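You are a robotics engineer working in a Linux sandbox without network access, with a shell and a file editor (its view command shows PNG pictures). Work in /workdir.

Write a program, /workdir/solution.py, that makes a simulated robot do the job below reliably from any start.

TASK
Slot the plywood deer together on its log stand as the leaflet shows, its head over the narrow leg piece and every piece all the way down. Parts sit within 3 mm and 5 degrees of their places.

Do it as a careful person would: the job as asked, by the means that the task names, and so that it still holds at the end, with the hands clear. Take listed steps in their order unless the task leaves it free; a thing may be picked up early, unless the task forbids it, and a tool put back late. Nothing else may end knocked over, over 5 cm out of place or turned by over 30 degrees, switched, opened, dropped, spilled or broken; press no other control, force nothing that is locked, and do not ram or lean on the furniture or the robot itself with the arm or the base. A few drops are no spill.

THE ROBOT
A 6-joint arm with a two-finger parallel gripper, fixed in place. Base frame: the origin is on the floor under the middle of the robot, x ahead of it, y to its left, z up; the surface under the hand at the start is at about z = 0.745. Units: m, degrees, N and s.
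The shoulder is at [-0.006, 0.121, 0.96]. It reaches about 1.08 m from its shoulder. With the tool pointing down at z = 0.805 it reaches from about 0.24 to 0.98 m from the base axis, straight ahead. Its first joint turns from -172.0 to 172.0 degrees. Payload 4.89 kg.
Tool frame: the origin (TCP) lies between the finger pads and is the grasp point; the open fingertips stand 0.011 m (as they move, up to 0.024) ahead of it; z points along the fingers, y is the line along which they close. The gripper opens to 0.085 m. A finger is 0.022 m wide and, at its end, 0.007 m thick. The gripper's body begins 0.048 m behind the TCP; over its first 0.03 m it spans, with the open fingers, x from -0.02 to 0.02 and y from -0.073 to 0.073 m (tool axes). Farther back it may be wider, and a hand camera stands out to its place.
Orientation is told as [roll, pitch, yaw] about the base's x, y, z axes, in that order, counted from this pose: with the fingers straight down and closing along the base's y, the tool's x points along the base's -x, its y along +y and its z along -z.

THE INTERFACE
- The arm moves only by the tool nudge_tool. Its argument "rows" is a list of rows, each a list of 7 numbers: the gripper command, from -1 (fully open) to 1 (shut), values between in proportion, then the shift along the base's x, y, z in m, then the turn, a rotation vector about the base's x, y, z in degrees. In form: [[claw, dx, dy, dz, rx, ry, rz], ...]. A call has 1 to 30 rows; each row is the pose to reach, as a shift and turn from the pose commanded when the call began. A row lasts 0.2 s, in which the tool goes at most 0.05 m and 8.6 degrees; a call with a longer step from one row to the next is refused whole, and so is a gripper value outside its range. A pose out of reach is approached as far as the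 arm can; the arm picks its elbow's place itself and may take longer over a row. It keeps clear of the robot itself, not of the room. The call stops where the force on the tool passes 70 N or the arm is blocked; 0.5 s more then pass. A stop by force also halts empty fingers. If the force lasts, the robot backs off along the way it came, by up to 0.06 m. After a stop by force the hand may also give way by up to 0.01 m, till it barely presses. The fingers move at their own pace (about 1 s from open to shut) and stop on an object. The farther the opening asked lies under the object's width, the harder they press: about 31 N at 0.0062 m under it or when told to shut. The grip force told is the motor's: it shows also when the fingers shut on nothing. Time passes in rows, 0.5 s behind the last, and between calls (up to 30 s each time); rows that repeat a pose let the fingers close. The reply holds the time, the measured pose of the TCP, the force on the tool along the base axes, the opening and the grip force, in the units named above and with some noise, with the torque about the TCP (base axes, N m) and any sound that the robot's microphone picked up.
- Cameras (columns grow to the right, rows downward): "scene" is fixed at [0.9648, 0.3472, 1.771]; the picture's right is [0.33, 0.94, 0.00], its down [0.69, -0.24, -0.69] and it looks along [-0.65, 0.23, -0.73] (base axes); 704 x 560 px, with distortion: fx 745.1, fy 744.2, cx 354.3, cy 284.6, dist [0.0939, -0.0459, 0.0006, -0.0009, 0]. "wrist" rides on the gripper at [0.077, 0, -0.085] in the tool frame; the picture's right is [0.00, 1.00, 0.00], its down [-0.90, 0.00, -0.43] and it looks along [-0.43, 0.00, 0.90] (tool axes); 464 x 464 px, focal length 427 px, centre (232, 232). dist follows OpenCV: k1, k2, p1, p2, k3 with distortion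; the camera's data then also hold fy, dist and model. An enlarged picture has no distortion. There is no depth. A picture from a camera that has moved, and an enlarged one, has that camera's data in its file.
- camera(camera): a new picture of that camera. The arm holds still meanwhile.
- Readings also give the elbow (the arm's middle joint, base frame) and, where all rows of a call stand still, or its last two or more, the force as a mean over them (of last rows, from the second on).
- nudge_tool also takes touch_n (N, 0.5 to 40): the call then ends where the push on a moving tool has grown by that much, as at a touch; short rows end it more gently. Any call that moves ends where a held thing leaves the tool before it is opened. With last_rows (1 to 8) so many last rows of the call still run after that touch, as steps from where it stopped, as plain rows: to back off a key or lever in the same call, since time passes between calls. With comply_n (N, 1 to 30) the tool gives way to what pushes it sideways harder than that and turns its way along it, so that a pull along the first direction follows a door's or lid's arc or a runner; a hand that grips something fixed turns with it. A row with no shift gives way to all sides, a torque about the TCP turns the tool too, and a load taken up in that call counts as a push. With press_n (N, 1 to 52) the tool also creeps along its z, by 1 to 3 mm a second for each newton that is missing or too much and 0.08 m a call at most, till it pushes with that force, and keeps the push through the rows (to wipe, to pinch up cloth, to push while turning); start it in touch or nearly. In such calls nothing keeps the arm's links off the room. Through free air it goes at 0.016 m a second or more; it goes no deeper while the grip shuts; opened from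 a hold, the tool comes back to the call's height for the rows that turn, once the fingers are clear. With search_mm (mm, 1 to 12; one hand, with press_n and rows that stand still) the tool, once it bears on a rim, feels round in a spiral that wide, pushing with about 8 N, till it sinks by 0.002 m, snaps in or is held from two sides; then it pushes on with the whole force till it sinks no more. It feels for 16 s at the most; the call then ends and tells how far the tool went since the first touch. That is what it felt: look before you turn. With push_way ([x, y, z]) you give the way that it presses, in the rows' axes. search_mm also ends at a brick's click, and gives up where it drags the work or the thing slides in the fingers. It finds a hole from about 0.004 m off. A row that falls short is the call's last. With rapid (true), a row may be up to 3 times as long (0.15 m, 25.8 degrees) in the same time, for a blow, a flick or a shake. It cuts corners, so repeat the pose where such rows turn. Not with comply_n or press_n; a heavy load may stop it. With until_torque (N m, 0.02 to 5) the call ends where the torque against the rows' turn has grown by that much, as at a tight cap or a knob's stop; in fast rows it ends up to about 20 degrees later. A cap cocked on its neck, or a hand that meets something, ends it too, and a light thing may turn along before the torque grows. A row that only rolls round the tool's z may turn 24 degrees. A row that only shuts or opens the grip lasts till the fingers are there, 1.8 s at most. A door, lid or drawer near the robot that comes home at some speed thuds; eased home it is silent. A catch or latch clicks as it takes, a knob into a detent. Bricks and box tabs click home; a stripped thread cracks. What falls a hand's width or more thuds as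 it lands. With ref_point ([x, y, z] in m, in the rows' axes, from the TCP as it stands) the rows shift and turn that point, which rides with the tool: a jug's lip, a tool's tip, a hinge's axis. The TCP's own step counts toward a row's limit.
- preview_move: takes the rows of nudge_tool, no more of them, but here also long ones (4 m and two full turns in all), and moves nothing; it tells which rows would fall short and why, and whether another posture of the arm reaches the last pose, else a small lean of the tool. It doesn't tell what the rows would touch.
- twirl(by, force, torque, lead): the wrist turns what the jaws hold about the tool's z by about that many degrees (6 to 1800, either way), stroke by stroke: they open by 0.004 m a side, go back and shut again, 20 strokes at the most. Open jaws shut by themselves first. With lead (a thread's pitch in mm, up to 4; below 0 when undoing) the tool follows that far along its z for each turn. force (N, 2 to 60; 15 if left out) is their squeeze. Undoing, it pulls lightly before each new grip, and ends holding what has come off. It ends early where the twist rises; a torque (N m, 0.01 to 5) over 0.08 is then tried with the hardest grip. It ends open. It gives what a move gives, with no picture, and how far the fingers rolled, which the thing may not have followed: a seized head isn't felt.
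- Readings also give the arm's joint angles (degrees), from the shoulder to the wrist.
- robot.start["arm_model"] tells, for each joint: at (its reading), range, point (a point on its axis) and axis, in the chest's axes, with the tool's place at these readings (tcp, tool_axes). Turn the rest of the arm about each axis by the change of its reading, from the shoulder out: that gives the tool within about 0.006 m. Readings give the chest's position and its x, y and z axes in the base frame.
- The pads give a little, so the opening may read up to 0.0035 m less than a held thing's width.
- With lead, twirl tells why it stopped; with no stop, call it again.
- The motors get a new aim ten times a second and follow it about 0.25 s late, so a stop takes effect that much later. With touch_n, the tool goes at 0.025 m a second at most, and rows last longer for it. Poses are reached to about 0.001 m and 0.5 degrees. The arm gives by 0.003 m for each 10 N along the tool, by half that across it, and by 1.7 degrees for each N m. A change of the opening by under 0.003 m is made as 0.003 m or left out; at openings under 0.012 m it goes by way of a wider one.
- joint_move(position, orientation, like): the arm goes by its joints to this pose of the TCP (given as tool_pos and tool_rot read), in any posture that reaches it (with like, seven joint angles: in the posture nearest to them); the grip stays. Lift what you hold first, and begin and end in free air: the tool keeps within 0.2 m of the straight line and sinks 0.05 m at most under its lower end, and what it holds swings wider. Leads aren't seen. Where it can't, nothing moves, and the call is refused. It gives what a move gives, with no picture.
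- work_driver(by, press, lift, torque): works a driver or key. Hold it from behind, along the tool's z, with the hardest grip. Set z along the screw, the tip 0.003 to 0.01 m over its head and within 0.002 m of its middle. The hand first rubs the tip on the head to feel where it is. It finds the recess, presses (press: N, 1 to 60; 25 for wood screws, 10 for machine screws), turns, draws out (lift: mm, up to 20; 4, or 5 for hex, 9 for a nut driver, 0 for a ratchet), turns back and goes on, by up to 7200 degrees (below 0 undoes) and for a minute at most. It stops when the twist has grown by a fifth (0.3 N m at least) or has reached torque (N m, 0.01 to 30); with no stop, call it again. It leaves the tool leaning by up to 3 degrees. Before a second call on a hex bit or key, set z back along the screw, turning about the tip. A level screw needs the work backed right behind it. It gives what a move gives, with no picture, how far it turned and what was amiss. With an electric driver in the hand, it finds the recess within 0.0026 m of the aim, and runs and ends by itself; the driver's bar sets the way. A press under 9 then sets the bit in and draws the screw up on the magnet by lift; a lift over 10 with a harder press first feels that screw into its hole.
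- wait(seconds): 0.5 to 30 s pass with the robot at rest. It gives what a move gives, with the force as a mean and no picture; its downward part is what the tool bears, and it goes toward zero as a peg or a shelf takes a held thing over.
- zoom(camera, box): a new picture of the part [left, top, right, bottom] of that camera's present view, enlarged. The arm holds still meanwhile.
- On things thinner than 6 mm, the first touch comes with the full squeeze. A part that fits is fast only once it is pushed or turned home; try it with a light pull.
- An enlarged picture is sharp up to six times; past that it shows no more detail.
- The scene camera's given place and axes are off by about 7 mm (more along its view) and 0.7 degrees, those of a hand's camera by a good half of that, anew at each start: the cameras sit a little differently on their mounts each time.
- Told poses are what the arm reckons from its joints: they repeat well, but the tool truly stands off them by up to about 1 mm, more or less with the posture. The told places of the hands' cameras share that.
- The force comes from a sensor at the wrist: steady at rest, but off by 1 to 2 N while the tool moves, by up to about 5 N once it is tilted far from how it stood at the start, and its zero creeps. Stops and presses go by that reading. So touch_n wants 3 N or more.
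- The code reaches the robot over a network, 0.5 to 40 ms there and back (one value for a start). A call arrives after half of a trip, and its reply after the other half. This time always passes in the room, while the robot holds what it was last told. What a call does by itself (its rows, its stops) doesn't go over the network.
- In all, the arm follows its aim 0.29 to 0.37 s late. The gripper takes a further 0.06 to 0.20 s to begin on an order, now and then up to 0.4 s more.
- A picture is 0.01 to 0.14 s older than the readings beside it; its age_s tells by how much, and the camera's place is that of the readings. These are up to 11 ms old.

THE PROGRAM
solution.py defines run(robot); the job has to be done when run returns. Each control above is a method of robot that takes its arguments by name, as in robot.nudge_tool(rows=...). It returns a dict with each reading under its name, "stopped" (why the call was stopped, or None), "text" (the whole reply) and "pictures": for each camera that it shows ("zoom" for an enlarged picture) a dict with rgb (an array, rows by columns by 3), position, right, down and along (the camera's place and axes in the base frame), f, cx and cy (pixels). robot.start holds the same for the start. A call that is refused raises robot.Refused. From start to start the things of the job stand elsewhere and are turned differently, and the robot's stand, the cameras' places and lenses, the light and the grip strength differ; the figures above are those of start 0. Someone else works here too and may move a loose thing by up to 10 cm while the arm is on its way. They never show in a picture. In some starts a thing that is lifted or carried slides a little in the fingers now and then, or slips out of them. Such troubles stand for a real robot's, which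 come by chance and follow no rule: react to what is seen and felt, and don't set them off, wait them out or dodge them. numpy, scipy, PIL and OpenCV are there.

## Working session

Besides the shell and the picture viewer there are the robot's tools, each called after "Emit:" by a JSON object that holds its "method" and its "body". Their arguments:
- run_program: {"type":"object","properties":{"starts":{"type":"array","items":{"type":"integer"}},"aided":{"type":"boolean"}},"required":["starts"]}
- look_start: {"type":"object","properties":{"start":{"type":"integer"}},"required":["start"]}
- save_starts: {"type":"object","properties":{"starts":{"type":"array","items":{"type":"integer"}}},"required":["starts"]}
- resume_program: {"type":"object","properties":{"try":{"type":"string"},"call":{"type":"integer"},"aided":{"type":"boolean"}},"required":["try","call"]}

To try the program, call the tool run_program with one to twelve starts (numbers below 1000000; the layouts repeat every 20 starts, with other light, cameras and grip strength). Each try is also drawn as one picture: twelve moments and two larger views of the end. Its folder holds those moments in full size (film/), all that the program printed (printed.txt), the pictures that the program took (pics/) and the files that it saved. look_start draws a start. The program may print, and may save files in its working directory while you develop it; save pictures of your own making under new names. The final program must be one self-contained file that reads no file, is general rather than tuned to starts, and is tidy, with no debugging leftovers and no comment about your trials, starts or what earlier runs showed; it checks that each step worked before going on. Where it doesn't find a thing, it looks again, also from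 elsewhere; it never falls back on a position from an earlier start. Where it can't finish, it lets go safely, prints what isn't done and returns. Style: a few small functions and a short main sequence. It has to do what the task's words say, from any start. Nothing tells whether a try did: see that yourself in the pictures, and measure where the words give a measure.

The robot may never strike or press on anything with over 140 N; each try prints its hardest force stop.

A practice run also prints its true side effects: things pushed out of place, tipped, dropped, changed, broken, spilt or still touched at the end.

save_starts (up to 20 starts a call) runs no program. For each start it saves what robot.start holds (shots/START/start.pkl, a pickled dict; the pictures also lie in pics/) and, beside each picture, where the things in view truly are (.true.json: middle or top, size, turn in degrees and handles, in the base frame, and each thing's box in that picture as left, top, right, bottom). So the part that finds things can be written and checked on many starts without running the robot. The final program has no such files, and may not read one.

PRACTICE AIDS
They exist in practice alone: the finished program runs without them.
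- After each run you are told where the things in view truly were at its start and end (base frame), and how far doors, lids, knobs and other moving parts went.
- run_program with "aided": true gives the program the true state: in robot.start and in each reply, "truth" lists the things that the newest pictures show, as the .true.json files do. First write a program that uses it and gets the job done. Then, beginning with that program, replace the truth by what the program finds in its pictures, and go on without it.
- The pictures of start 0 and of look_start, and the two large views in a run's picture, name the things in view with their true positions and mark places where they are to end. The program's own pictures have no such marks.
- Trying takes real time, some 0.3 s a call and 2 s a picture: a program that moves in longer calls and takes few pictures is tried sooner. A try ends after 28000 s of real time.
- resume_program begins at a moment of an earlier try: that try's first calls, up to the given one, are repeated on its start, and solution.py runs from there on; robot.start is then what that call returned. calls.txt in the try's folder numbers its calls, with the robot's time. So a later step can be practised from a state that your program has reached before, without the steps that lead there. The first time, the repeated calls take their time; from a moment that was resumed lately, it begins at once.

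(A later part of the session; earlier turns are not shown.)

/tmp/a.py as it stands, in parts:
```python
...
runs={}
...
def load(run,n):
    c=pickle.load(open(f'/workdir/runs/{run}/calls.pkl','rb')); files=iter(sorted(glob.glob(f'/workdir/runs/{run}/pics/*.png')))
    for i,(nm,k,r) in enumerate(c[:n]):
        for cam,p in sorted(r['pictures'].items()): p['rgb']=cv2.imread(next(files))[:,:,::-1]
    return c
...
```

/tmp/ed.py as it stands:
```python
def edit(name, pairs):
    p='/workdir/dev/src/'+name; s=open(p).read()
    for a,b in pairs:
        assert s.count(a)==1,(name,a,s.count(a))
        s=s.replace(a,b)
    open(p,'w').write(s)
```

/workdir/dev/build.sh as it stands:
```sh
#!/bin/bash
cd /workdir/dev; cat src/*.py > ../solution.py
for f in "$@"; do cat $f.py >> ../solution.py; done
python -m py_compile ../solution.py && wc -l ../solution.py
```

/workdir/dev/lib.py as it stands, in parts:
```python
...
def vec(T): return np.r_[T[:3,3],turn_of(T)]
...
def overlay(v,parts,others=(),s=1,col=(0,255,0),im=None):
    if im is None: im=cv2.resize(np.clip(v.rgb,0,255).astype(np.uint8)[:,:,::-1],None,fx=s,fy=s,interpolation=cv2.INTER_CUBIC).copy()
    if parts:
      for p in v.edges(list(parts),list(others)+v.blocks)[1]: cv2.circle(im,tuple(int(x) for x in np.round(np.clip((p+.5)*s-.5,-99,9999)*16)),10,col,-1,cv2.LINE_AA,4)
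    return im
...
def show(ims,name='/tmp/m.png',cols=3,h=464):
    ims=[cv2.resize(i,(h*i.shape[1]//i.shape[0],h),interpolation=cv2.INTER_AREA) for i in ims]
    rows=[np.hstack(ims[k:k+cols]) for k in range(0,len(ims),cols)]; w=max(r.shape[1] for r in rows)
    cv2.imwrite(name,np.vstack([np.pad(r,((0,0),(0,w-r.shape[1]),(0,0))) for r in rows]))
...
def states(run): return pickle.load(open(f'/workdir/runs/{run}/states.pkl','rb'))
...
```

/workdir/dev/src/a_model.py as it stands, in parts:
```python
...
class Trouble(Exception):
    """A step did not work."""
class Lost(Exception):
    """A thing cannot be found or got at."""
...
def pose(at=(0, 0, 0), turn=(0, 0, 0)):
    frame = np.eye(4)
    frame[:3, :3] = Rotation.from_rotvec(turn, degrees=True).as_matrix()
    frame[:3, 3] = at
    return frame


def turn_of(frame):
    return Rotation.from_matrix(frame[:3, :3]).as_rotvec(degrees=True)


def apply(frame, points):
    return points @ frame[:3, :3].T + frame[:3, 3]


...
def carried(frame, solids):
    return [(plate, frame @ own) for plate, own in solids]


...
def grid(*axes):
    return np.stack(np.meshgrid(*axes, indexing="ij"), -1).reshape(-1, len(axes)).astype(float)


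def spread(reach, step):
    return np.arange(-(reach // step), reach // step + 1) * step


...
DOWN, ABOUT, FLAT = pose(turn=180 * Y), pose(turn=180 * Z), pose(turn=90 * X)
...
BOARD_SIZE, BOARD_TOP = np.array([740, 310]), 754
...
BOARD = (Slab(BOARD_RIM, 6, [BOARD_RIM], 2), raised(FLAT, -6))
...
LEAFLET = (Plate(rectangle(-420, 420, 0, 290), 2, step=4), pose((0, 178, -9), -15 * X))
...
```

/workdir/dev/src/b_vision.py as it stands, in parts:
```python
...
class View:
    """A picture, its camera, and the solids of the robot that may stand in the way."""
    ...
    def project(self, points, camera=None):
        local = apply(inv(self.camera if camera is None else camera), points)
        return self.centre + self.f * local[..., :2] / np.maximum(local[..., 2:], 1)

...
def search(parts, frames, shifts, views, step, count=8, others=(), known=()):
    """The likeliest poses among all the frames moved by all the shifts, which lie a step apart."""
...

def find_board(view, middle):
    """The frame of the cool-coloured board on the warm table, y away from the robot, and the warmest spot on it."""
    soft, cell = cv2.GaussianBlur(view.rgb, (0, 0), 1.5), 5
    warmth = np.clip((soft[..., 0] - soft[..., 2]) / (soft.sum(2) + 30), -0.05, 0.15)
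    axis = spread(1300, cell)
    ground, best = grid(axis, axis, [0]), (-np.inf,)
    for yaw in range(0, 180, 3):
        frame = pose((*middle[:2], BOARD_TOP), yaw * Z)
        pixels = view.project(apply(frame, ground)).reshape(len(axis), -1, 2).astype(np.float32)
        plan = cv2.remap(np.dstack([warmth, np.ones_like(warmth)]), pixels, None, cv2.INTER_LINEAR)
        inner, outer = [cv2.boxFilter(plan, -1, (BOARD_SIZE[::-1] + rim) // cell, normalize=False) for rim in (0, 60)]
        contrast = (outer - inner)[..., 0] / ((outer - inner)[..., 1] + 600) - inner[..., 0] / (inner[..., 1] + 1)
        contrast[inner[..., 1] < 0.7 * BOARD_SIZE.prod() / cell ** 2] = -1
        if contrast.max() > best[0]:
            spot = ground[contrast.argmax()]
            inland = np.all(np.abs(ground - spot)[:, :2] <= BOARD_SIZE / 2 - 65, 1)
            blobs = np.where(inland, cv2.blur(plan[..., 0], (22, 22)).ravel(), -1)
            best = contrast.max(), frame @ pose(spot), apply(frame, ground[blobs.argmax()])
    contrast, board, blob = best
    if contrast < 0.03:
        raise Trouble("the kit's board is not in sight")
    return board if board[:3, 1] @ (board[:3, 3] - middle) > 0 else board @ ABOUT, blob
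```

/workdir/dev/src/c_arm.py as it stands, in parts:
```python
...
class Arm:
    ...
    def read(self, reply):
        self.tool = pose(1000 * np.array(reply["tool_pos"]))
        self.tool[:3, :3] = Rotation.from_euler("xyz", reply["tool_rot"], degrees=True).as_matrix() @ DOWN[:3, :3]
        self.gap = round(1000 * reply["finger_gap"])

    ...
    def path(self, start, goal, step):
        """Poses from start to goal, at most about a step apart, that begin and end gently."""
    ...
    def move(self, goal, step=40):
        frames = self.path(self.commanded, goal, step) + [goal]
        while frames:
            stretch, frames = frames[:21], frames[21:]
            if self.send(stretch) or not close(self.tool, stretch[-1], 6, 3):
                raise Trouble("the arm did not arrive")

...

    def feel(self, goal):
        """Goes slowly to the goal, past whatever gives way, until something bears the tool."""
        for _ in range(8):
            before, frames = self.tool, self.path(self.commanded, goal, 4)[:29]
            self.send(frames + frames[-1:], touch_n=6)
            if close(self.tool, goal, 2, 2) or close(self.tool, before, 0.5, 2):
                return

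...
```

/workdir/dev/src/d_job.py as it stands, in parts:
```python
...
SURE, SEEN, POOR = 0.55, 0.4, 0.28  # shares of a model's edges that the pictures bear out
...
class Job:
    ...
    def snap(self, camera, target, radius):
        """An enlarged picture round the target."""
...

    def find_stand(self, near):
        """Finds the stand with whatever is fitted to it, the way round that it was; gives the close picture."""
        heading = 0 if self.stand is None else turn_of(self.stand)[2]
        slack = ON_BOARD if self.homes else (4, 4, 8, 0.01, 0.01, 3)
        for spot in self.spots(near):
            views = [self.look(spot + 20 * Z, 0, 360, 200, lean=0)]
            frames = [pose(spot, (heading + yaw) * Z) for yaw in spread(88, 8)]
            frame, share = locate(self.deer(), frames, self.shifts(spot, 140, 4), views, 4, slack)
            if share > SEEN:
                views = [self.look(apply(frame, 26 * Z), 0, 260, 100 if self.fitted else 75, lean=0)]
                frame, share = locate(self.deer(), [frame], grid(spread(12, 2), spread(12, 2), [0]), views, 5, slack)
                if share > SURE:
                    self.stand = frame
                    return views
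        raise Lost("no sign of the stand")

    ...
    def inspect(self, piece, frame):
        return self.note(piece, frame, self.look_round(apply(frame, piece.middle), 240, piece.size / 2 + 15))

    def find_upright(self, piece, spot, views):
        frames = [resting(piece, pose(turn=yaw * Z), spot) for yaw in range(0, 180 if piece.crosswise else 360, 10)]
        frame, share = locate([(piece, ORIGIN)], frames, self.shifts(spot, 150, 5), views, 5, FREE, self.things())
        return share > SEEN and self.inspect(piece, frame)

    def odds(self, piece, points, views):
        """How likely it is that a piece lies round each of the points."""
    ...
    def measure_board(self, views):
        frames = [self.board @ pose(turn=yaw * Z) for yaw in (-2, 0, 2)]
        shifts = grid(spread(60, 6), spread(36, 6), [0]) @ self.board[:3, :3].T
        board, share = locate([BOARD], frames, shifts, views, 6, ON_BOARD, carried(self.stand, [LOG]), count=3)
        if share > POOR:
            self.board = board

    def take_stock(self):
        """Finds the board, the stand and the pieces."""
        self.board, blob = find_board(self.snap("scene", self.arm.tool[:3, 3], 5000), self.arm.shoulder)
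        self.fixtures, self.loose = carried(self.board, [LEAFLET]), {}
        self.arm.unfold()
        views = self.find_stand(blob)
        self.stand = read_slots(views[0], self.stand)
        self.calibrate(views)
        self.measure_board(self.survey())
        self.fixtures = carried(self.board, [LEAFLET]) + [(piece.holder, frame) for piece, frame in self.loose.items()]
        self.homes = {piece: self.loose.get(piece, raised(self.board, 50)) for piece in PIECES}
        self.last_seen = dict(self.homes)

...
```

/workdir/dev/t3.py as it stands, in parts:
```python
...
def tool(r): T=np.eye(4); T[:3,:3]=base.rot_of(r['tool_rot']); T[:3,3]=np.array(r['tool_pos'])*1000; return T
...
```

```bash
cd /workdir; cat > /tmp/c.py <<'E'
exec(open('/tmp/a.py').read().split('def one')[0])
items=[('run',r) for r in runs.values()]+[('shot',os.path.basename(d)) for d in sorted(glob.glob('/workdir/shots/*'))]
def get(it):
    if it[0]=='run':
        st=load(it[1],1)[0][2]; b=states(it[1])[0][3]['stand'][:2,3]
    else:
        st=pickle.load(open(f'/workdir/shots/{it[1]}/start.pkl','rb')); T=json.load(open(f'/workdir/shots/{it[1]}/pics/000_scene.true.json'))['things']
        b=[np.array(t['centre'][:2])*1e3+(200,-40) for t in T if 'body' in t['name']]; b=b[0] if b else None
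    return st,b
def scan(view,middle,lo):
    soft,cell=cv2.GaussianBlur(view.rgb,(0,0),1.5),5
    warmth=np.clip((soft[...,0]-soft[...,2])/(soft.sum(2)+30),lo,0.15)
    axis=spread(1300,cell); ground=grid(axis,axis,[0]); out=[]
    for yaw in range(0,180,3):
        frame=pose((*middle[:2],BOARD_TOP),yaw*Z); pixels=view.project(apply(frame,ground)).reshape(len(axis),-1,2).astype(np.float32)
        plan=cv2.remap(np.dstack([warmth,np.ones_like(warmth)]),pixels,None,cv2.INTER_LINEAR)
        inner,outer=[cv2.boxFilter(plan,-1,(BOARD_SIZE[::-1]+rim)//cell,normalize=False) for rim in (0,60)]
        contrast=(outer-inner)[...,0]/((outer-inner)[...,1]+600)-inner[...,0]/(inner[...,1]+1)
        contrast[inner[...,1]<0.7*BOARD_SIZE.prod()/cell**2]=-1
        yield yaw,apply(frame,ground)[:,:2],contrast.ravel(),norm(ground,axis=1)
def one(it):
    st,b=get(it)
    if b is None: return None
    p=st['pictures']['scene']; v=View(p); sh=1000*np.add(st["chest position"],st["arm_model"]["point"][0]); b=b-(0,35); res=[0,0,0]; bb=None
    for yaw,xy,c,r in scan(v,sh,-0.05):
        d=norm(xy-b,axis=1); t=c[d<60].max() if min(yaw,180-yaw)<7 else -1
        res=[max(res[0],t),max(res[1],c[d>200].max()),max(res[2],c[(d>200)&(r<950)].max())]
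    return it[1][-7:],*np.round(res,3),round(norm(b-sh[:2]))
with Pool(2) as P: R=[r for r in P.map(one,items) if r]
a=np.array([r[1:] for r in R]); print(len(R)); np.set_printoptions(precision=3); print(np.percentile(np.c_[a,a[:,0]-a[:,1],a[:,0]-a[:,2]],[0,5,50,95,100],axis=0))
for r in sorted(R,key=lambda r:r[1]-r[3])[:6]: print(*r)
E
time python /tmp/c.py
```

```text
multiprocessing.pool.RemoteTraceback: 
"""
Traceback (most recent call last):
  File "/tmp/c.py", line 22, in one
    st,b=get(it)
         ~~~^^^^
  File "/tmp/c.py", line 5, in get
    st=load(it[1],1)[0][2]; b=states(it[1])[0][3]['stand'][:2,3]
                              ~~~~~~^^^^^^^
  File "<string>", line 41, in states
FileNotFoundError: [Errno 2] No such file or directory: '/workdir/runs/022_start20/states.pkl'
"""

The above exception was the direct cause of the following exception:

Traceback (most recent call last):
  File "/tmp/c.py", line 29, in <module>
    with Pool(2) as P: R=[r for r in P.map(one,items) if r]
                                     ~~~~~^^^^^^^^^^^
FileNotFoundError: [Errno 2] No such file or directory: '/workdir/runs/022_start20/states.pkl'

real	6m33.561s
user	12m51.993s
sys	0m9.062s
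```

```bash
cd /workdir; python - <<'E'
s=open('/tmp/c.py').read()
s=s.replace("b=states(it[1])[0][3]['stand'][:2,3]","b=np.array([float(x) for x in re.search(r'logx1 v5 [\\d.]+ \\(([^)]*)\\)',open(f'/workdir/runs/{it[1]}/log.txt').read()).group(1).split()[:2]])")
s=s.replace("1.5),5\n","1.5),10\n").replace("+600)","+150)")
open('/tmp/c.py','w').write(s)
E
time python /tmp/c.py 2>&1 | tail -15
```

```text
113
[[  0.047   0.031   0.029 660.     -0.008   0.008]
 [  0.071   0.045   0.041 687.      0.015   0.015]
 [  0.095   0.058   0.057 709.      0.033   0.034]
 [  0.116   0.085   0.084 783.      0.056   0.056]
 [  0.123   0.091   0.091 784.      0.06    0.06 ]]
212 0.047 0.045 0.039 688
start47 0.065 0.05 0.05 708
start55 0.05 0.051 0.035 782
start95 0.085 0.07 0.07 783
10 0.074 0.059 0.059 688
201 0.084 0.069 0.069 735
real	1m40.227s
user	3m18.080s
sys	0m0.739s
```

```bash
cd /workdir; python - <<'E'
exec(open('/tmp/ed.py').read())
edit('b_vision.py',[
('''        contrast[inner[..., 1] < 0.7 * BOARD_SIZE.prod() / cell ** 2] = -1
''','''        contrast[too_far | (inner[..., 1] < 0.7 * BOARD_SIZE.prod() / cell ** 2)] = -1
'''),
('''    ground, best = grid(axis, axis, [0]), (-np.inf,)
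''','''    ground, best = grid(axis, axis, [0]), (-np.inf,)
    too_far = norm(ground, axis=1).reshape(len(axis), -1) > 950
''')])
E
cat > /tmp/d.py <<'E'
exec(open('/tmp/a.py').read().split('def one')[0])
ims=[]
for st in (pickle.load(open('/workdir/shots/212/start.pkl','rb')),load(runs['55'],1)[0][2],load(runs['47'],1)[0][2]):
    v=View(st['pictures']['scene']); sh=1000*np.add(st["chest position"],st["arm_model"]["point"][0]); b,blob=find_board(v,sh); print(vec(b),blob)
    im=overlay(v,carried(b,[BOARD])); cv2.circle(im,tuple(v.project(blob).astype(int).tolist()),5,(255,0,0),-1); ims.append(im)
show(ims,cols=3,h=380)
E
python /tmp/d.py
```

```text
[295.1 649.9 754.    0.    0.    0. ] [295.1 669.9 754. ]
[340.1 745.2 754.    0.    0.    0. ] [315.1 775.2 754. ]
[354.45 650.28 754.     0.     0.    -3.  ] [355.76 675.25 754.  ]
```

View /tmp/m.png

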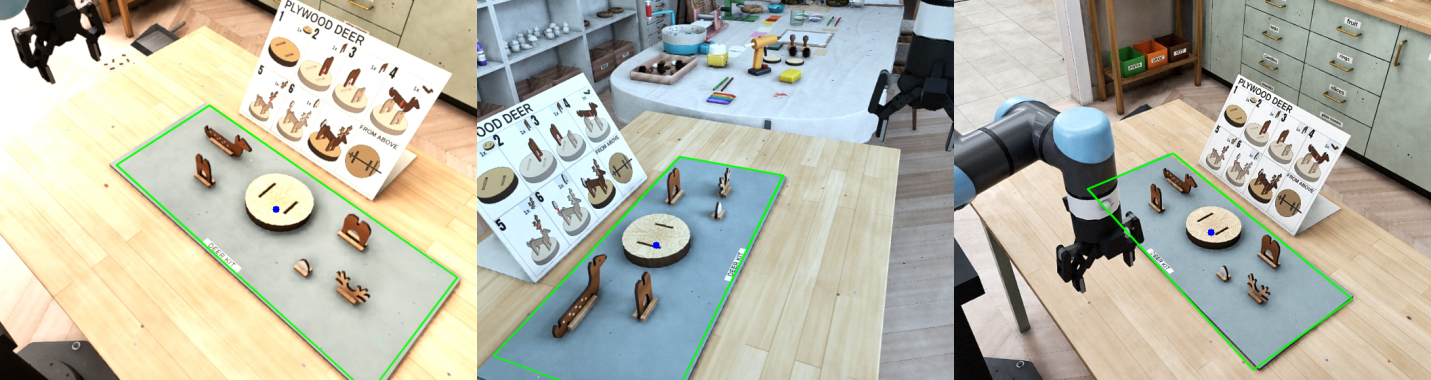

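```bash
cd /workdir; python - <<'E'
exec(open('/tmp/ed.py').read())
edit('b_vision.py',[
('''    contrast, board, blob = best
    if contrast < 0.03:
        raise Trouble("the kit's board is not in sight")
    return board if board[:3, 1] @ (board[:3, 3] - middle) > 0 else board @ ABOUT, blob
''','''    contrast, board, blob = best
    if contrast < 0.025:
        return None, None
    return board if board[:3, 1] @ (board[:3, 3] - middle) > 0 else board @ ABOUT, blob
'''),
('def find_board(view, middle):','def spot_board(view, middle):')])
edit('c_arm.py',[
('''    def feel(self, goal):''','''    def swing(self, angle):
        self.move(pose(self.shoulder, angle * Z) @ pose(-self.shoulder) @ self.tool)

    def feel(self, goal):''')])
edit('d_job.py',[
('''    def find_stand(self, near):''','''    def find_board(self):
        """Finds the board with the fixed camera, the arm swung aside if need be; gives where the stand seems to be."""
        for swing in (-30, 60, -30):
            view = View(self.robot.camera(camera="scene")["pictures"]["scene"])
            self.board, blob = spot_board(view, self.arm.shoulder)
            if self.board is not None:
                return blob
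            self.arm.swing(swing)
        raise Lost("no sign of the kit's board")

    def find_stand(self, near):'''),
('''        raise Lost("no sign of the stand")''','''        raise (Lost if self.homes else Trouble)("no sign of the stand")'''),
('''        self.board, blob = find_board(self.snap("scene", self.arm.tool[:3, 3], 5000), self.arm.shoulder)
        self.fixtures, self.loose = carried(self.board, [LEAFLET]), {}
''','''        blob = self.find_board()
        self.stand, self.fixtures, self.loose = None, carried(self.board, [LEAFLET]), {}
''')])
E
cat > /tmp/d.py <<'E'
exec(open('/tmp/c.py').read().split('def scan')[0])
def one(it):
    st,b=get(it)
    if b is None: return None
    v=View(st['pictures']['scene']); sh=1000*np.add(st["chest position"],st["arm_model"]["point"][0]); board,blob=spot_board(v,sh)
    return it[1][-7:],*(board[:2,3]-b+(0,35)).round(),round(turn_of(board)[2]),*(blob[:2]-b).round()
with Pool(2) as P: R=[r for r in P.map(one,items) if r]
a=np.array([r[1:] for r in R]); print(len(R)); print(np.percentile(a,[0,2,50,98,100],axis=0))
E
time python /tmp/d.py 2>&1 | tail
```

```text
113
[[ -40.    -35.     -3.   -220.    -25.  ]
 [ -32.84  -19.76    0.    -28.8   -15.  ]
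 [   5.      1.      0.      0.      5.  ]
 [  30.     20.      0.     30.     30.  ]
 [  41.     25.      3.     40.     60.  ]]
real	4m45.608s
user	9m9.756s
sys	0m16.519s
```

```bash
cd /workdir; python - <<'E'
exec(open('/tmp/ed.py').read())
edit('d_job.py',[
('''for yaw in (-2, 0, 2)]
        shifts = grid(spread(60, 6), spread(36, 6), [0])''','''for yaw in spread(4, 2)]
        shifts = grid(spread(60, 6), spread(48, 6), [0])''')])
E
cat > /tmp/st.py <<'E'
import glob,re,sys,collections,numpy as np
R=collections.defaultdict(list)
for pat in sys.argv[1:]:
  for f in sorted(glob.glob(f'/workdir/runs/{pat}/log.txt')):
    ctx='';n=0
    for l in open(f):
        m=re.match(r'\[\d+\] (\w+)',l)
        if m:
            if not (m.group(1)=='watch_deer' and ctx=='check'): ctx=m.group(1)
            n=0; continue
        m=re.match(r'\s+fit (.*)x(\d) v(\d) ([\d.]+)',l)
        if not m: continue
        n+=1; s=float(m.group(4))
        if ctx in('inspect','pick','find_stand') and n==1: R[ctx].append((s,f[14:26]))
        if ctx=='measure_hold' and n==1: R['hold-stand'].append((s,f[14:26]))
        if ctx=='measure_hold' and m.group(2)=='1' and m.group(1)!='log': R['hold-'+m.group(1)].append((s,f[14:26]))
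        if ctx=='check': R['check-'+('deer' if n==1 else 'piece')].append((s,f[14:26]))
        if ctx=='calibrate': R[ctx].append((s,f[14:26]))
        if ctx in('survey','inspect') and (n>1 or ctx=='survey') and s>0.35 and m.group(1)!='log': R['upright'].append((s,f[14:26]))
for k,v in R.items(): v.sort(); print(k,len(v),np.percentile([x[0] for x in v],[10,50]).round(2),v[:3])
E
python /tmp/st.py '032_*'; dev/build.sh harness drops
```

```text
find_stand 11 [0.8  0.96] [(0.22, '032_start94/'), (0.8, '032_start86/'), (0.9, '032_start87/')]
calibrate 40 [0.8  0.98] [(0.6, '032_start81/'), (0.76, '032_start87/'), (0.79, '032_start86/')]
upright 50 [0.59 0.68] [(0.45, '032_start91/'), (0.52, '032_start81/'), (0.53, '032_start87/')]
inspect 51 [0.87 0.93] [(0.76, '032_start87/'), (0.81, '032_start81/'), (0.82, '032_start81/')]
pick 51 [0.69 0.78] [(0.58, '032_start86/'), (0.6, '032_start93/'), (0.65, '032_start86/')]
hold-stand 64 [0.69 0.79] [(0.57, '032_start87/'), (0.61, '032_start81/'), (0.62, '032_start87/')]
hold-narrow 24 [0.58 0.76] [(0.06, '032_start87/'), (0.08, '032_start92/'), (0.57, '032_start91/')]
check-deer 50 [0.64 0.75] [(0.56, '032_start87/'), (0.57, '032_start87/'), (0.61, '032_start87/')]
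check-piece 150 [0.65 0.75] [(0.52, '032_start81/'), (0.54, '032_start81/'), (0.56, '032_start81/')]
hold-wide l 26 [0.57 0.76] [(0.15, '032_start94/'), (0.57, '032_start87/'), (0.57, '032_start93/')]
hold-body 36 [0.12 0.71] [(0.06, '032_start94/'), (0.07, '032_start94/'), (0.09, '032_start94/')]
hold-antler 26 [0.53 0.62] [(0.24, '032_start86/'), (0.51, '032_start81/'), (0.52, '032_start81/')]
hold-tail 24 [0.53 0.7 ] [(0.15, '032_start94/'), (0.37, '032_start86/'), (0.52, '032_start86/')]
1223 ../solution.py
```

```bash
cd /workdir; python - <<'E'
exec(open('/tmp/ed.py').read())
edit('d_job.py',[
('''        return share > SEEN and self.inspect(piece, frame)

    def odds''','''        return share > POOR and self.inspect(piece, frame)

    def odds''')])
E
dev/build.sh harness drops
```

```text
1223 ../solution.py
```

Emit:
{"method": "run_program", "body": {"starts": [50,54,43,97,98,99,100,101]}}

```text
start 50: the program ran to its end; ended at 781 s after 340 calls; force stops 0; side effects: none; picture: runs/035_start50/film.png
truly, at the start (base frame, m): narrow leg piece middle [0.13, 0.615, 0.793], turned 0.0 degrees; wide leg piece middle [0.47, 0.72, 0.793], turned 0.0 degrees; deer body middle [0.1, 0.72, 0.791], turned 0.0 degrees; antler piece middle [0.535, 0.615, 0.784], turned 0.0 degrees; deer tail middle [0.44, 0.595, 0.773], turned 0.0 degrees
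truly, at the end (base frame, m): narrow leg piece middle [0.334, 0.68, 0.805], turned -90.0 degrees; wide leg piece middle [0.266, 0.679, 0.805], turned 90.0 degrees; deer body middle [0.315, 0.68, 0.849], turned 0.0 degrees; antler piece middle [0.357, 0.68, 0.895], turned -90.0 degrees; deer tail middle [0.248, 0.679, 0.844], turned 89.0 degrees; slotted log stand middle [0.3, 0.679, 0.767], turned 0.0 degrees; deer kit board middle [0.3, 0.645, 0.754], turned 0.0 degrees; deer leaflet middle [0.309, 0.937, 0.878], turned 3.0 degrees
wide leg piece: drop
wide leg piece: it is no longer where it was
wide leg piece: it slipped out of the fingers
wide leg piece: it slipped out of the fingers
antlers: drop
tail: it slipped out of the fingers
tail: drop
cpu 114 calls 341

start 54: the program ran to its end; ended at 880 s after 362 calls; force stops 0; side effects: none; picture: runs/035_start54/film.png
truly, at the start (base frame, m): narrow leg piece middle [0.13, 0.615, 0.793], turned 0.0 degrees; wide leg piece middle [0.47, 0.72, 0.793], turned 0.0 degrees; deer body middle [0.1, 0.72, 0.791], turned 0.0 degrees; antler piece middle [0.535, 0.615, 0.784], turned 0.0 degrees; deer tail middle [0.44, 0.595, 0.773], turned 0.0 degrees; slotted log stand middle [0.3, 0.679, 0.767], turned 0.0 degrees; deer kit board middle [0.3, 0.645, 0.754], turned 0.0 degrees
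truly, at the end (base frame, m): narrow leg piece middle [0.334, 0.68, 0.805], turned -90.0 degrees; wide leg piece middle [0.266, 0.68, 0.805], turned 90.0 degrees; deer body middle [0.315, 0.68, 0.849], turned 0.0 degrees; antler piece middle [0.357, 0.68, 0.895], turned -89.0 degrees; deer tail middle [0.248, 0.68, 0.844], turned -90.0 degrees; slotted log stand middle [0.3, 0.679, 0.767], turned 0.0 degrees; deer kit board middle [0.3, 0.645, 0.754], turned 0.0 degrees; deer leaflet middle [0.319, 0.937, 0.878], turned 0.0 degrees
narrow leg piece: drop
wide leg piece: drop
wide leg piece: it slipped out of the fingers
antlers: drop
antlers: it slipped out of the fingers
antlers: it is no longer where it was
cpu 146 calls 363

start 43: the program ran to its end; ended at 221 s after 95 calls; force stops 0; side effects: none; picture: runs/035_start43/film.png
truly, at the start (base frame, m): narrow leg piece middle [0.18, 0.665, 0.793], turned 0.0 degrees; wide leg piece middle [0.52, 0.77, 0.793], turned 0.0 degrees; deer body middle [0.15, 0.77, 0.791], turned 0.0 degrees; antler piece middle [0.585, 0.665, 0.784], turned 0.0 degrees; deer tail middle [0.49, 0.645, 0.773], turned 0.0 degrees; deer kit board middle [0.35, 0.695, 0.754], turned 0.0 degrees; slotted log stand middle [0.35, 0.729, 0.767], turned 0.0 degrees
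truly, at the end (base frame, m): narrow leg piece middle [0.384, 0.73, 0.805], turned 90.0 degrees; wide leg piece middle [0.381, 0.856, 0.756], turned -121.0 degrees; deer body middle [0.15, 0.77, 0.791], turned 0.0 degrees; antler piece middle [0.585, 0.665, 0.784], turned 0.0 degrees; deer tail middle [0.49, 0.645, 0.773], turned 0.0 degrees; slotted log stand middle [0.35, 0.729, 0.767], turned 0.0 degrees; deer leaflet middle [0.359, 0.996, 0.878], turned 0.0 degrees; deer kit board middle [0.35, 0.695, 0.754], turned 0.0 degrees
wide leg piece: drop
there is no way to get at the wide leg piece
Not fitted: wide leg piece, body, antlers, tail
cpu 37 calls 96

start 97: the program ran to its end; ended at 665 s after 283 calls; force stops 0; side effects: none; picture: runs/035_start97/film.png
truly, at the start (base frame, m): narrow leg piece middle [0.18, 0.615, 0.793], turned 0.0 degrees; wide leg piece middle [0.52, 0.72, 0.793], turned 0.0 degrees; deer body middle [0.15, 0.72, 0.791], turned 0.0 degrees; antler piece middle [0.585, 0.615, 0.784], turned 0.0 degrees; deer tail middle [0.49, 0.595, 0.773], turned 0.0 degrees
truly, at the end (base frame, m): narrow leg piece middle [0.384, 0.68, 0.805], turned -90.0 degrees; wide leg piece middle [0.316, 0.68, 0.805], turned -90.0 degrees; deer body middle [0.365, 0.68, 0.849], turned 0.0 degrees; antler piece middle [0.407, 0.679, 0.895], turned -90.0 degrees; deer tail middle [0.298, 0.68, 0.844], turned -90.0 degrees; slotted log stand middle [0.35, 0.679, 0.767], turned 0.0 degrees; deer kit board middle [0.35, 0.645, 0.754], turned 0.0 degrees; deer leaflet middle [0.405, 0.936, 0.878], turned 0.0 degrees
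narrow leg piece: drop
wide leg piece: drop
antlers: drop
cpu 75 calls 284

start 98: the program ran to its end; ended at 858 s after 346 calls; force stops 0; side effects: none; picture: runs/035_start98/film.png
truly, at the start (base frame, m): narrow leg piece middle [0.13, 0.615, 0.793], turned 0.0 degrees; wide leg piece middle [0.47, 0.72, 0.793], turned 0.0 degrees; deer body middle [0.1, 0.72, 0.791], turned 0.0 degrees; antler piece middle [0.535, 0.615, 0.784], turned 0.0 degrees; deer tail middle [0.44, 0.595, 0.773], turned 0.0 degrees; slotted log stand middle [0.3, 0.679, 0.767], turned 0.0 degrees; deer kit board middle [0.3, 0.645, 0.754], turned 0.0 degrees
truly, at the end (base frame, m): narrow leg piece middle [0.334, 0.68, 0.805], turned -90.0 degrees; wide leg piece middle [0.266, 0.68, 0.805], turned 90.0 degrees; deer body middle [0.314, 0.68, 0.849], turned 0.0 degrees; antler piece middle [0.357, 0.68, 0.895], turned 90.0 degrees; deer tail middle [0.248, 0.68, 0.845], turned 90.0 degrees; slotted log stand middle [0.3, 0.679, 0.767], turned 0.0 degrees; deer kit board middle [0.3, 0.645, 0.754], turned 0.0 degrees; deer leaflet middle [0.327, 0.943, 0.878], turned -1.0 degrees
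narrow leg piece: it slipped out of the fingers
wide leg piece: drop
antlers: drop
antlers: it is no longer where it was
antlers: it slipped out of the fingers
cpu 148 calls 347

start 99: the program ran to its end; ended at 494 s after 224 calls; force stops 0; side effects: none; picture: runs/035_start99/film.png
truly, at the start (base frame, m): narrow leg piece middle [0.13, 0.715, 0.793], turned 0.0 degrees; wide leg piece middle [0.47, 0.82, 0.793], turned 0.0 degrees; deer body middle [0.1, 0.82, 0.791], turned 0.0 degrees; antler piece middle [0.535, 0.715, 0.784], turned 0.0 degrees; deer tail middle [0.44, 0.695, 0.773], turned 0.0 degrees; deer kit board middle [0.3, 0.745, 0.754], turned 0.0 degrees; slotted log stand middle [0.3, 0.779, 0.767], turned 0.0 degrees
truly, at the end (base frame, m): narrow leg piece middle [0.334, 0.779, 0.805], turned 89.0 degrees; wide leg piece middle [0.266, 0.78, 0.805], turned 89.0 degrees; deer body middle [0.314, 0.779, 0.849], turned -1.0 degrees; antler piece middle [0.357, 0.779, 0.895], turned -91.0 degrees; deer tail middle [0.248, 0.78, 0.844], turned -90.0 degrees; slotted log stand middle [0.3, 0.778, 0.767], turned -1.0 degrees; deer kit board middle [0.3, 0.745, 0.754], turned 0.0 degrees; deer leaflet middle [0.285, 1.041, 0.878], turned 1.0 degrees
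wide leg piece: drop
body: drop
tail: drop
cpu 55 calls 225

start 100: the program ran to its end; ended at 1067 s after 423 calls; force stops 0; side effects: none; picture: runs/035_start100/film.png
truly, at the start (base frame, m): narrow leg piece middle [0.03, 0.665, 0.793], turned 0.0 degrees; wide leg piece middle [0.37, 0.77, 0.793], turned 0.0 degrees; deer body middle [0.0, 0.77, 0.791], turned 0.0 degrees; antler piece middle [0.435, 0.665, 0.784], turned 0.0 degrees; deer tail middle [0.34, 0.645, 0.773], turned 0.0 degrees
truly, at the end (base frame, m): narrow leg piece middle [0.235, 0.73, 0.805], turned 90.0 degrees; wide leg piece middle [0.167, 0.73, 0.805], turned -90.0 degrees; deer body middle [0.216, 0.73, 0.849], turned 0.0 degrees; antler piece middle [0.258, 0.729, 0.895], turned -90.0 degrees; deer tail middle [0.149, 0.73, 0.845], turned -90.0 degrees; slotted log stand middle [0.201, 0.729, 0.767], turned 0.0 degrees; deer kit board middle [0.2, 0.695, 0.754], turned 0.0 degrees; deer leaflet middle [0.2, 0.985, 0.878], turned 0.0 degrees
narrow leg piece: drop
narrow leg piece: it slipped out of the fingers
narrow leg piece: it slipped out of the fingers
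narrow leg piece: it slipped out of the fingers
wide leg piece: drop
wide leg piece: it slipped out of the fingers
tail: drop
tail: it slipped out of the fingers
cpu 175 calls 424

start 101: the program ran to its end; ended at 720 s after 300 calls; force stops 0; side effects: none; picture: runs/035_start101/film.png
truly, at the start (base frame, m): narrow leg piece middle [0.13, 0.665, 0.793], turned 0.0 degrees; wide leg piece middle [0.47, 0.77, 0.793], turned 0.0 degrees; deer body middle [0.1, 0.77, 0.791], turned 0.0 degrees; antler piece middle [0.535, 0.665, 0.784], turned 0.0 degrees; deer tail middle [0.44, 0.645, 0.773], turned 0.0 degrees
truly, at the end (base frame, m): narrow leg piece middle [0.334, 0.73, 0.805], turned 90.0 degrees; wide leg piece middle [0.266, 0.73, 0.805], turned -90.0 degrees; deer body middle [0.315, 0.73, 0.849], turned 0.0 degrees; antler piece middle [0.357, 0.73, 0.895], turned -90.0 degrees; deer tail middle [0.248, 0.729, 0.844], turned 90.0 degrees; slotted log stand middle [0.3, 0.729, 0.767], turned 0.0 degrees; deer kit board middle [0.3, 0.695, 0.754], turned 0.0 degrees; deer leaflet middle [0.377, 0.984, 0.878], turned 2.0 degrees
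body: drop
antlers: drop
tail: drop
cpu 94 calls 301
```

```bash
cd /workdir && cat dev/build.sh && dev/build.sh && wc -l solution.py && awk 'length>120' solution.py | head && python -m pyflakes solution.py 2>&1 | head; sed -n 1,330p solution.py
```

```text
#!/bin/bash
cd /workdir/dev; cat src/*.py > ../solution.py
for f in "$@"; do cat $f.py >> ../solution.py; done
python -m py_compile ../solution.py && wc -l ../solution.py
1146 ../solution.py
1146 solution.py
python3.13: No module named pyflakes
"""Slots the plywood deer together on its log stand.

Things are found by laying models of their edges on the camera pictures. Each piece is picked up,
measured in the hand over its slot, lowered by touch, let go and measured again.
Lengths are in mm, angles in degrees, poses are 4x4 frames, and a solid is a (plate, frame) pair.
"""
from contextlib import suppress
from functools import lru_cache
from itertools import compress, product
from statistics import harmonic_mean

import cv2
import numpy as np
from numpy.linalg import inv, norm
from scipy.ndimage import map_coordinates
from scipy.spatial import KDTree
from scipy.spatial.transform import Rotation

X, Y, Z = np.eye(3)
ORIGIN = np.eye(4)


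class Trouble(Exception):
    """A step did not work."""


class Lost(Exception):
    """A thing cannot be found or got at."""


# ---------------------------------------------------------------- geometry

def pose(at=(0, 0, 0), turn=(0, 0, 0)):
    frame = np.eye(4)
    frame[:3, :3] = Rotation.from_rotvec(turn, degrees=True).as_matrix()
    frame[:3, 3] = at
    return frame


def turn_of(frame):
    return Rotation.from_matrix(frame[:3, :3]).as_rotvec(degrees=True)


def apply(frame, points):
    return points @ frame[:3, :3].T + frame[:3, 3]


def unit(v):
    return v / np.maximum(norm(v, axis=-1, keepdims=True), 1e-9)


def raised(frame, height):
    return pose(height * Z) @ frame


def carried(frame, solids):
    return [(plate, frame @ own) for plate, own in solids]


def close(a, b, distance, angle):
    return norm(a[:3, 3] - b[:3, 3]) < distance and norm(turn_of(a @ inv(b))) < angle


def grid(*axes):
    return np.stack(np.meshgrid(*axes, indexing="ij"), -1).reshape(-1, len(axes)).astype(float)


def spread(reach, step):
    return np.arange(-(reach // step), reach // step + 1) * step


def mirrored(half):
    return half + [(-x, z) for x, z in reversed(half) if x]


def rectangle(x0, x1, z0, z1):
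    return [(x0, z0), (x1, z0), (x1, z1), (x0, z1)]


def along(outline, step):
    """Points along a closed outline in the x-z plane, and the outline's direction at each."""
    points, ways = [], []
    corners = np.insert(np.array(outline, float), 1, 0, axis=1)
    for a, b in zip(corners, np.roll(corners, -1, 0)):
        count = int(norm(b - a) / step + 0.5)
        points += [a + (b - a) * (k + 0.5) / count for k in range(count)]
        ways += [unit(b - a)] * count
    return np.array(points), np.array(ways)


class Plate:
    """A flat solid: a counter-clockwise outline in its x-z plane, with a thickness along y."""

    def __init__(self, outline, thick=6.0, step=1.0):
        self.half = thick / 2
        self.corners = np.insert(np.array(outline, float), 1, 0, axis=1)
        self.sides = np.roll(self.corners, -1, 0) - self.corners
        self.rim, self.ways = along(outline, step)
        self.hull = np.concatenate([self.corners + y * Y for y in (-self.half, self.half)])
        self.low, self.high = self.hull.min(0), self.hull.max(0)
        self.middle = (self.low + self.high) / 2
        across, _, up = [np.arange(a, b, 5 * step) for a, b in zip(self.low + (1.3, 0, 1.9), self.high)]
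        face = grid(across, [0], up)
        face, ring = face[self.hides(face, 1e6 * Y)], np.concatenate([self.rim[::3], self.corners])
        layers = np.linspace(-self.half, self.half, int(thick / 7) + 2)
        self.cloud = np.concatenate([face + self.half * Y, face - self.half * Y, *(ring + y * Y for y in layers)])
        self.marks, self.blot = self.cloud, 3.5 * step  # it shows no edges farther than blot from these points

    def edges(self, eye):
        """Points on the edges turned to the eye, their directions, and which way is lighter (0: unknown)."""
        out = np.cross(Y, self.ways)
        side_seen = np.sum(out * (eye - self.rim), 1) > 0
        found = []
        for s in (-1, 1):
            face_seen = s * eye[1] > self.half + 0.05 * norm(eye)
            lighter = (-out if face_seen else s * Y) * side_seen[:, None]
            keep = side_seen | face_seen
            points = self.rim + 0.02 * out + s * self.half * Y
            found.append((points[keep], self.ways[keep], lighter[keep]))
        out = unit(np.cross(Y, self.sides))
        side_seen = np.sum(out * (eye - self.corners), 1) > 0
        keep = side_seen != np.roll(side_seen, 1)
        bulge = unit(out + np.roll(out, 1, 0))[keep]
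        for y in np.linspace(-0.7, 0.7, 6) * self.half:
            found.append((self.corners[keep] + 0.02 * bulge + y * Y, np.tile(Y, (len(bulge), 1)), bulge))
        return [np.concatenate(column) for column in zip(*found)]

    def hides(self, points, eye):
        """Whether the plate lies between each point and the eye."""
        def cross(a, b):
            return a[..., 0] * b[..., 2] - a[..., 2] * b[..., 0]
        ray = eye - points + 1e-7
        slab = (np.array([[-1], [1]]) * (self.half - 0.005) - points[:, 1]) / ray[:, 1]
        enter, leave = np.clip(np.sort(slab, 0), 0, 1)[:, :, None]
        gap, slant = self.corners - points[:, None], cross(ray[:, None], self.sides) + 1e-12
        t, s = cross(gap, self.sides) / slant, cross(gap, ray[:, None]) / slant
        ahead = (s >= 0) & (s < 1) & (t > enter)
        return (leave > enter)[:, 0] & ((ahead.sum(1) % 2 == 1) | (ahead & (t < leave)).any(1))


def box(x0, x1, y0, y1, z0, z1):
    return Plate(rectangle(x0, x1, z0, z1), abs(y1 - y0)), pose((y0 + y1) / 2 * Y)


def cloud_of(solids):
    return np.concatenate([apply(frame, plate.cloud) for plate, frame in solids])


def lowest(solids):
    return min(apply(frame, plate.hull)[:, 2].min() for plate, frame in solids)


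def clashes(solids, points, margin):
    """Whether any of the points lies in the box round one of the solids."""
    for plate, frame in solids:
        local = apply(inv(frame), points)
        if np.all((local > plate.low - margin) & (local < plate.high + margin), 1).any():
            return True
    return False


# ---------------------------------------------------------------- the hand and the kit

DOWN, ABOUT, FLAT = pose(turn=180 * Y), pose(turn=180 * Z), pose(turn=90 * X)
PAD, FULL_OPENING = 11, 85


def fingertip(gap):
    """How far the fingertips stand ahead of the tool's origin at this opening."""
    return 24.2 - (gap / 2 - 4) ** 2 / 112


@lru_cache(None)
def hand(gap):
    """The hand as boxes in the tool frame; the first six are the fingers."""
    tip, g, solids = fingertip(gap), gap / 2, []
    for s in (-1, 1):
        solids += [box(-PAD, PAD, s * g, s * (g + 7), tip - 38, tip),
                   box(-7, 7, s * (g + 7), s * (g + 13), tip - 42, tip - 5),
                   box(-14, 14, s * g, s * (g + 32), tip - 58, tip - 40)]
    return solids + [box(-19, 19, -73, 73, -92, tip - 55), box(-38, 38, -40, 40, -150, -92),
                     box(60, 95, -15, 15, -115, -80), box(35, 70, -15, 15, -125, -100),
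                     box(-56, 0, -20, 20, -115, -72), box(-50, 45, -45, 45, -300, -150)]


def face_grips(x, z):
    """Grips on the two faces, from above, as (tool in the piece's frame, width held)."""
    leans = (0, -12, 12, -24, 24, -45, 45, -70, 70, -100, 100, -130, 130, -160, 160, 180)
    return [(pose((x, 0, z), lean * Y) @ DOWN @ pose(-fingertip(6) * Z), 6) for lean in leans]


def edge_grips(x, z, slant, width):
    """Grips across the edges, for a piece that lies on a face; the pads reach nearly to its underside."""
    grips = []
    for lean, side in product((45, 35, 55, 0), (1, -1)):
        tool = pose(turn=slant * Y) @ pose(turn=side * (lean - 90) * X) @ DOWN @ pose(turn=90 * Z)
        corner = np.array([x, -2.2 * side, z])
        uphill = np.sign(round(side * tool[1, 0], 3)) * tool[:3, 0]
        tool[:3, 3] = corner + PAD * uphill - fingertip(width) * tool[:3, 2]
        grips.append((tool, width))
    return grips


class Piece(Plate):
    """A piece, with its seat in the stand's frame, how far its slots overlap there, and its holder's length."""

    def __init__(self, name, outline, seat, lap, holder, grips, pinches):
        super().__init__(outline)
        self.name, self.lap, self.size = name, lap, norm(self.high - self.low)
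        self.marks, self.blot = np.concatenate([self.rim + self.half * Y, self.rim - self.half * Y]), 1.5
        self.crosswise = bool(self.middle[0] == 0)
        self.seats = [pose(seat, yaw * Z) for yaw in ((90, -90) if self.crosswise else (0,))]
        self.holder = Plate(rectangle(-holder / 2, holder / 2, 0, 10), 23)
        grips = [g for at in grips for g in face_grips(*at)] + [g for at in pinches for g in edge_grips(*at)]
        self.grips = [(tool @ flip, width) for tool, width in grips for flip in (ORIGIN, ABOUT)]


class Slab(Plate):
    """A solid that lies flat and is known by outlines on its top, which are lighter outside than inside."""

    def __init__(self, outline, thick, drawn, step):
        super().__init__(outline, thick, step)
        self.rim, self.ways = [np.concatenate(column) for column in zip(*(along(line, step) for line in drawn))]
        ring, layers = along(outline, 3 * step)[0], np.linspace(-self.half, self.half, 5)
        self.marks = np.concatenate([self.rim + self.half * Y, *(ring + y * Y for y in layers)])

    def edges(self, eye):
        return self.rim + self.half * Y, self.ways, np.cross(Y, self.ways)


BOARD_SIZE, BOARD_TOP = np.array([740, 310]), 754
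BOARD_RIM = rectangle(-370, 370, -155, 155)
BOARD = (Slab(BOARD_RIM, 6, [BOARD_RIM], 2), raised(FLAT, -6))
LABEL = (Plate(rectangle(-50, 50, -12, 12), 1, step=2), pose((0, -132, -3)) @ FLAT)
LEAFLET = (Plate(rectangle(-420, 420, 0, 290), 2, step=4), pose((0, 178, -9), -15 * X))

# The stand's bark is ragged, so it is known by its slots: the short one is on the +x side.
BARK = [(72 * np.cos(angle), 72 * np.sin(angle)) for angle in np.arange(24) * np.pi / 12]
SLOTS = [rectangle(30.8, 37.2, -22.3, 22.3), rectangle(-37.2, -30.8, -27.3, 27.3)]
LOG = (Slab(BARK, 24.8, SLOTS, 1), raised(FLAT, 12.4))

NARROW = Piece("narrow leg piece", mirrored([
    (0, 40), (7, 36), (11, 22), (11, 0), (22, 0), (22, 66), (16, 78), (5.2, 78), (3.2, 75), (3.2, 62)]),
    seat=(34, 0, 12), lap=14, holder=52, grips=[(0, 35), (14, 45), (-14, 45)],
    pinches=[(0, 45, 0, 44), (0, 60, 0, 44), (0, 32, 0, 44)])
WIDE = Piece("wide leg piece", mirrored([
    (0, 40), (9, 36), (16, 22), (16, 0), (27, 0), (27, 30), (29, 56), (26, 69), (17, 78), (5.2, 78), (3.2, 75),
    (3.2, 62)]),
    seat=(-34, 0, 12), lap=14, holder=62, grips=[(0, 35), (18, 45), (-18, 45)],
    pinches=[(0, 55, 0, 58), (0, 24, 0, 54)])
BODY = Piece("body", [
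    (-54, 0), (-39.2, 0), (-37.2, 3), (-37.2, 16), (-30.8, 16), (-30.8, 3), (-28.8, 0), (28.8, 0), (30.8, 3),
    (30.8, 16), (37.2, 16), (37.2, 3), (39.2, 0), (44, 0), (55, 7), (62, 22), (68, 48), (90, 51), (94, 55.5),
    (92, 60), (72, 73), (66, 75), (61.7, 75), (60.2, 72.7), (60.2, 63), (53.8, 63), (53.8, 72.7), (52.3, 75),
    (48, 75), (44, 68), (42, 44), (36, 34), (26, 32), (-47.3, 32), (-48.8, 29.7), (-48.8, 22), (-55.2, 22),
    (-55.2, 29.7), (-56.7, 32), (-60, 32), (-65, 24), (-64, 10)],
    seat=(0, 0, 58), lap=32, holder=79, grips=[(12, 14), (-15, 14), (55, 40)],
    pinches=[(68.6, 57.6, 4.8, 51), (12, 16, 90, 32), (-15, 16, 90, 32)])
ANTLERS = Piece("antlers", mirrored([
    (3.2, 10), (3.2, 2.3), (4.7, 0), (12, 0), (14, 12), (26, 13), (34, 22), (23, 23), (14, 20), (17, 31), (27, 35),
    (36, 44), (33, 48), (24, 41), (28, 58), (23, 60), (17, 43), (13, 53), (8, 51), (11, 37), (6, 25), (0, 24)]),
    seat=(57, 0, 111), lap=22, holder=41, grips=[(0, 24.5), (20, 22), (-20, 22)],
    pinches=[(0, 44, 0, 72), (0, 22, 0, 68)])
TAIL = Piece("tail", mirrored([(3.2, 9), (3.2, 2.3), (4.7, 0), (10, 0), (13, 12), (12, 23), (7, 33), (0, 39)]),
             seat=(-52, 0, 71), lap=19, holder=31, grips=[(0, 21.5)], pinches=[(0, 17.5, 0, 25.5), (0, 12, 0, 26)])
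PIECES = [NARROW, WIDE, BODY, ANTLERS, TAIL]
# ---------------------------------------------------------------- seeing

LIGHTNESS = np.float32([1.3, 0.3, 0])  # the burnt edges differ most from the faces in red
UNKNOWN = 0.2  # the evidence for an edge that is hidden or off the picture


class View:
    """A picture, its camera, and the solids of the robot that may stand in the way."""

    def __init__(self, picture, blocks=()):
        self.rgb = picture["rgb"].astype(np.float32)
        self.size = np.array(self.rgb.shape[1::-1])
        self.f, self.centre = picture["f"], np.array([picture["cx"], picture["cy"]]) - 0.5
        self.camera = pose(1000 * np.array(picture["position"]))
        axes = np.stack([picture["right"], picture["down"], picture["along"]], 1)
        self.camera[:3, :3] = Rotation.from_matrix(axes).as_matrix()
        self.blocks, self.slopes = list(blocks), {}

    def project(self, points, camera=None):
        local = apply(inv(self.camera if camera is None else camera), points)
        return self.centre + self.f * local[..., :2] / np.maximum(local[..., 2:], 1)

    def scale(self, points):
        return self.f / norm(points - self.camera[:3, 3], axis=-1)

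    def gradients(self, blur):
        if blur not in self.slopes:
            soft = cv2.GaussianBlur(self.rgb, (0, 0), blur)
            self.slopes[blur] = np.array([cv2.Sobel(soft, -1, *way, scale=blur / 8) for way in ((1, 0), (0, 1))])
        return self.slopes[blur]

    def edges(self, parts, others, every=1):
        """The parts' unhidden edge points, their pixels, the way across the edge and its expected sign."""
        eye, found = self.camera[:3, 3], []
        for plate, frame in parts:
            points, ways, lighter = [column[::every] for column in plate.edges(apply(inv(frame), eye))]
            found.append((apply(frame, points), ways @ frame[:3, :3].T, lighter @ frame[:3, :3].T))
        points, ways, lighter = [np.concatenate(column) for column in zip(*found)]
        keep = np.abs(np.sum(ways * unit(eye - points), 1)) < 0.985
        for plate, frame in parts + others:
            keep[keep] = ~plate.hides(apply(inv(frame), points[keep]), apply(inv(frame), eye))
        points, pixels = points[keep], self.project(points[keep])
        across = unit(self.project(points + ways[keep]) - pixels)[:, ::-1] * (1, -1)
        return points, pixels, across, np.sign(np.sum((self.project(points + lighter[keep]) - pixels) * across, 1))

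    def trace(self, parts, others, reach):
        """Pairs each visible model point with the best picture edge within reach across it."""
        points, pixels, across, sign = self.edges(parts, others + self.blocks)
        inside = np.all((pixels > 4) & (pixels < self.size - 5), 1)
        points, pixels, across, sign = points[inside], pixels[inside], across[inside], sign[inside, None]
        if not len(points):
            return points, pixels, across, inside[inside]
        span = max(reach * np.median(self.scale(points)), 2.5)
        steps = np.linspace(-span, span, 41)
        lines = (pixels[:, None] + steps[:, None] * across[:, None]).astype(np.float32)
        gx, gy = [cv2.remap(g, lines, None, cv2.INTER_CUBIC) for g in self.gradients(max(1, int(span / 10)))]
        nx, ny = across.T[:, :, None, None]
        slope, skew = gx * nx + gy * ny, norm(gx * ny - gy * nx, axis=2)
        strength = np.where(sign == 0, norm(slope, axis=2), sign * (slope @ LIGHTNESS))
        before, here, after = strength[:, :-2], strength[:, 1:-1], strength[:, 2:]
        peak = (here >= before) & (here > after) & (here > np.maximum(4, 2 * skew[:, 1:-1]))
        merit = peak * np.sqrt(np.abs(here)) * (1 - 0.6 * np.abs(steps[1:-1]) / span)
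        shift = steps[1:-1] + span / 40 * (before - after) / np.minimum(before - 2 * here + after, -1e-6)
        shift = shift[np.arange(len(points)), merit.argmax(1)]
```

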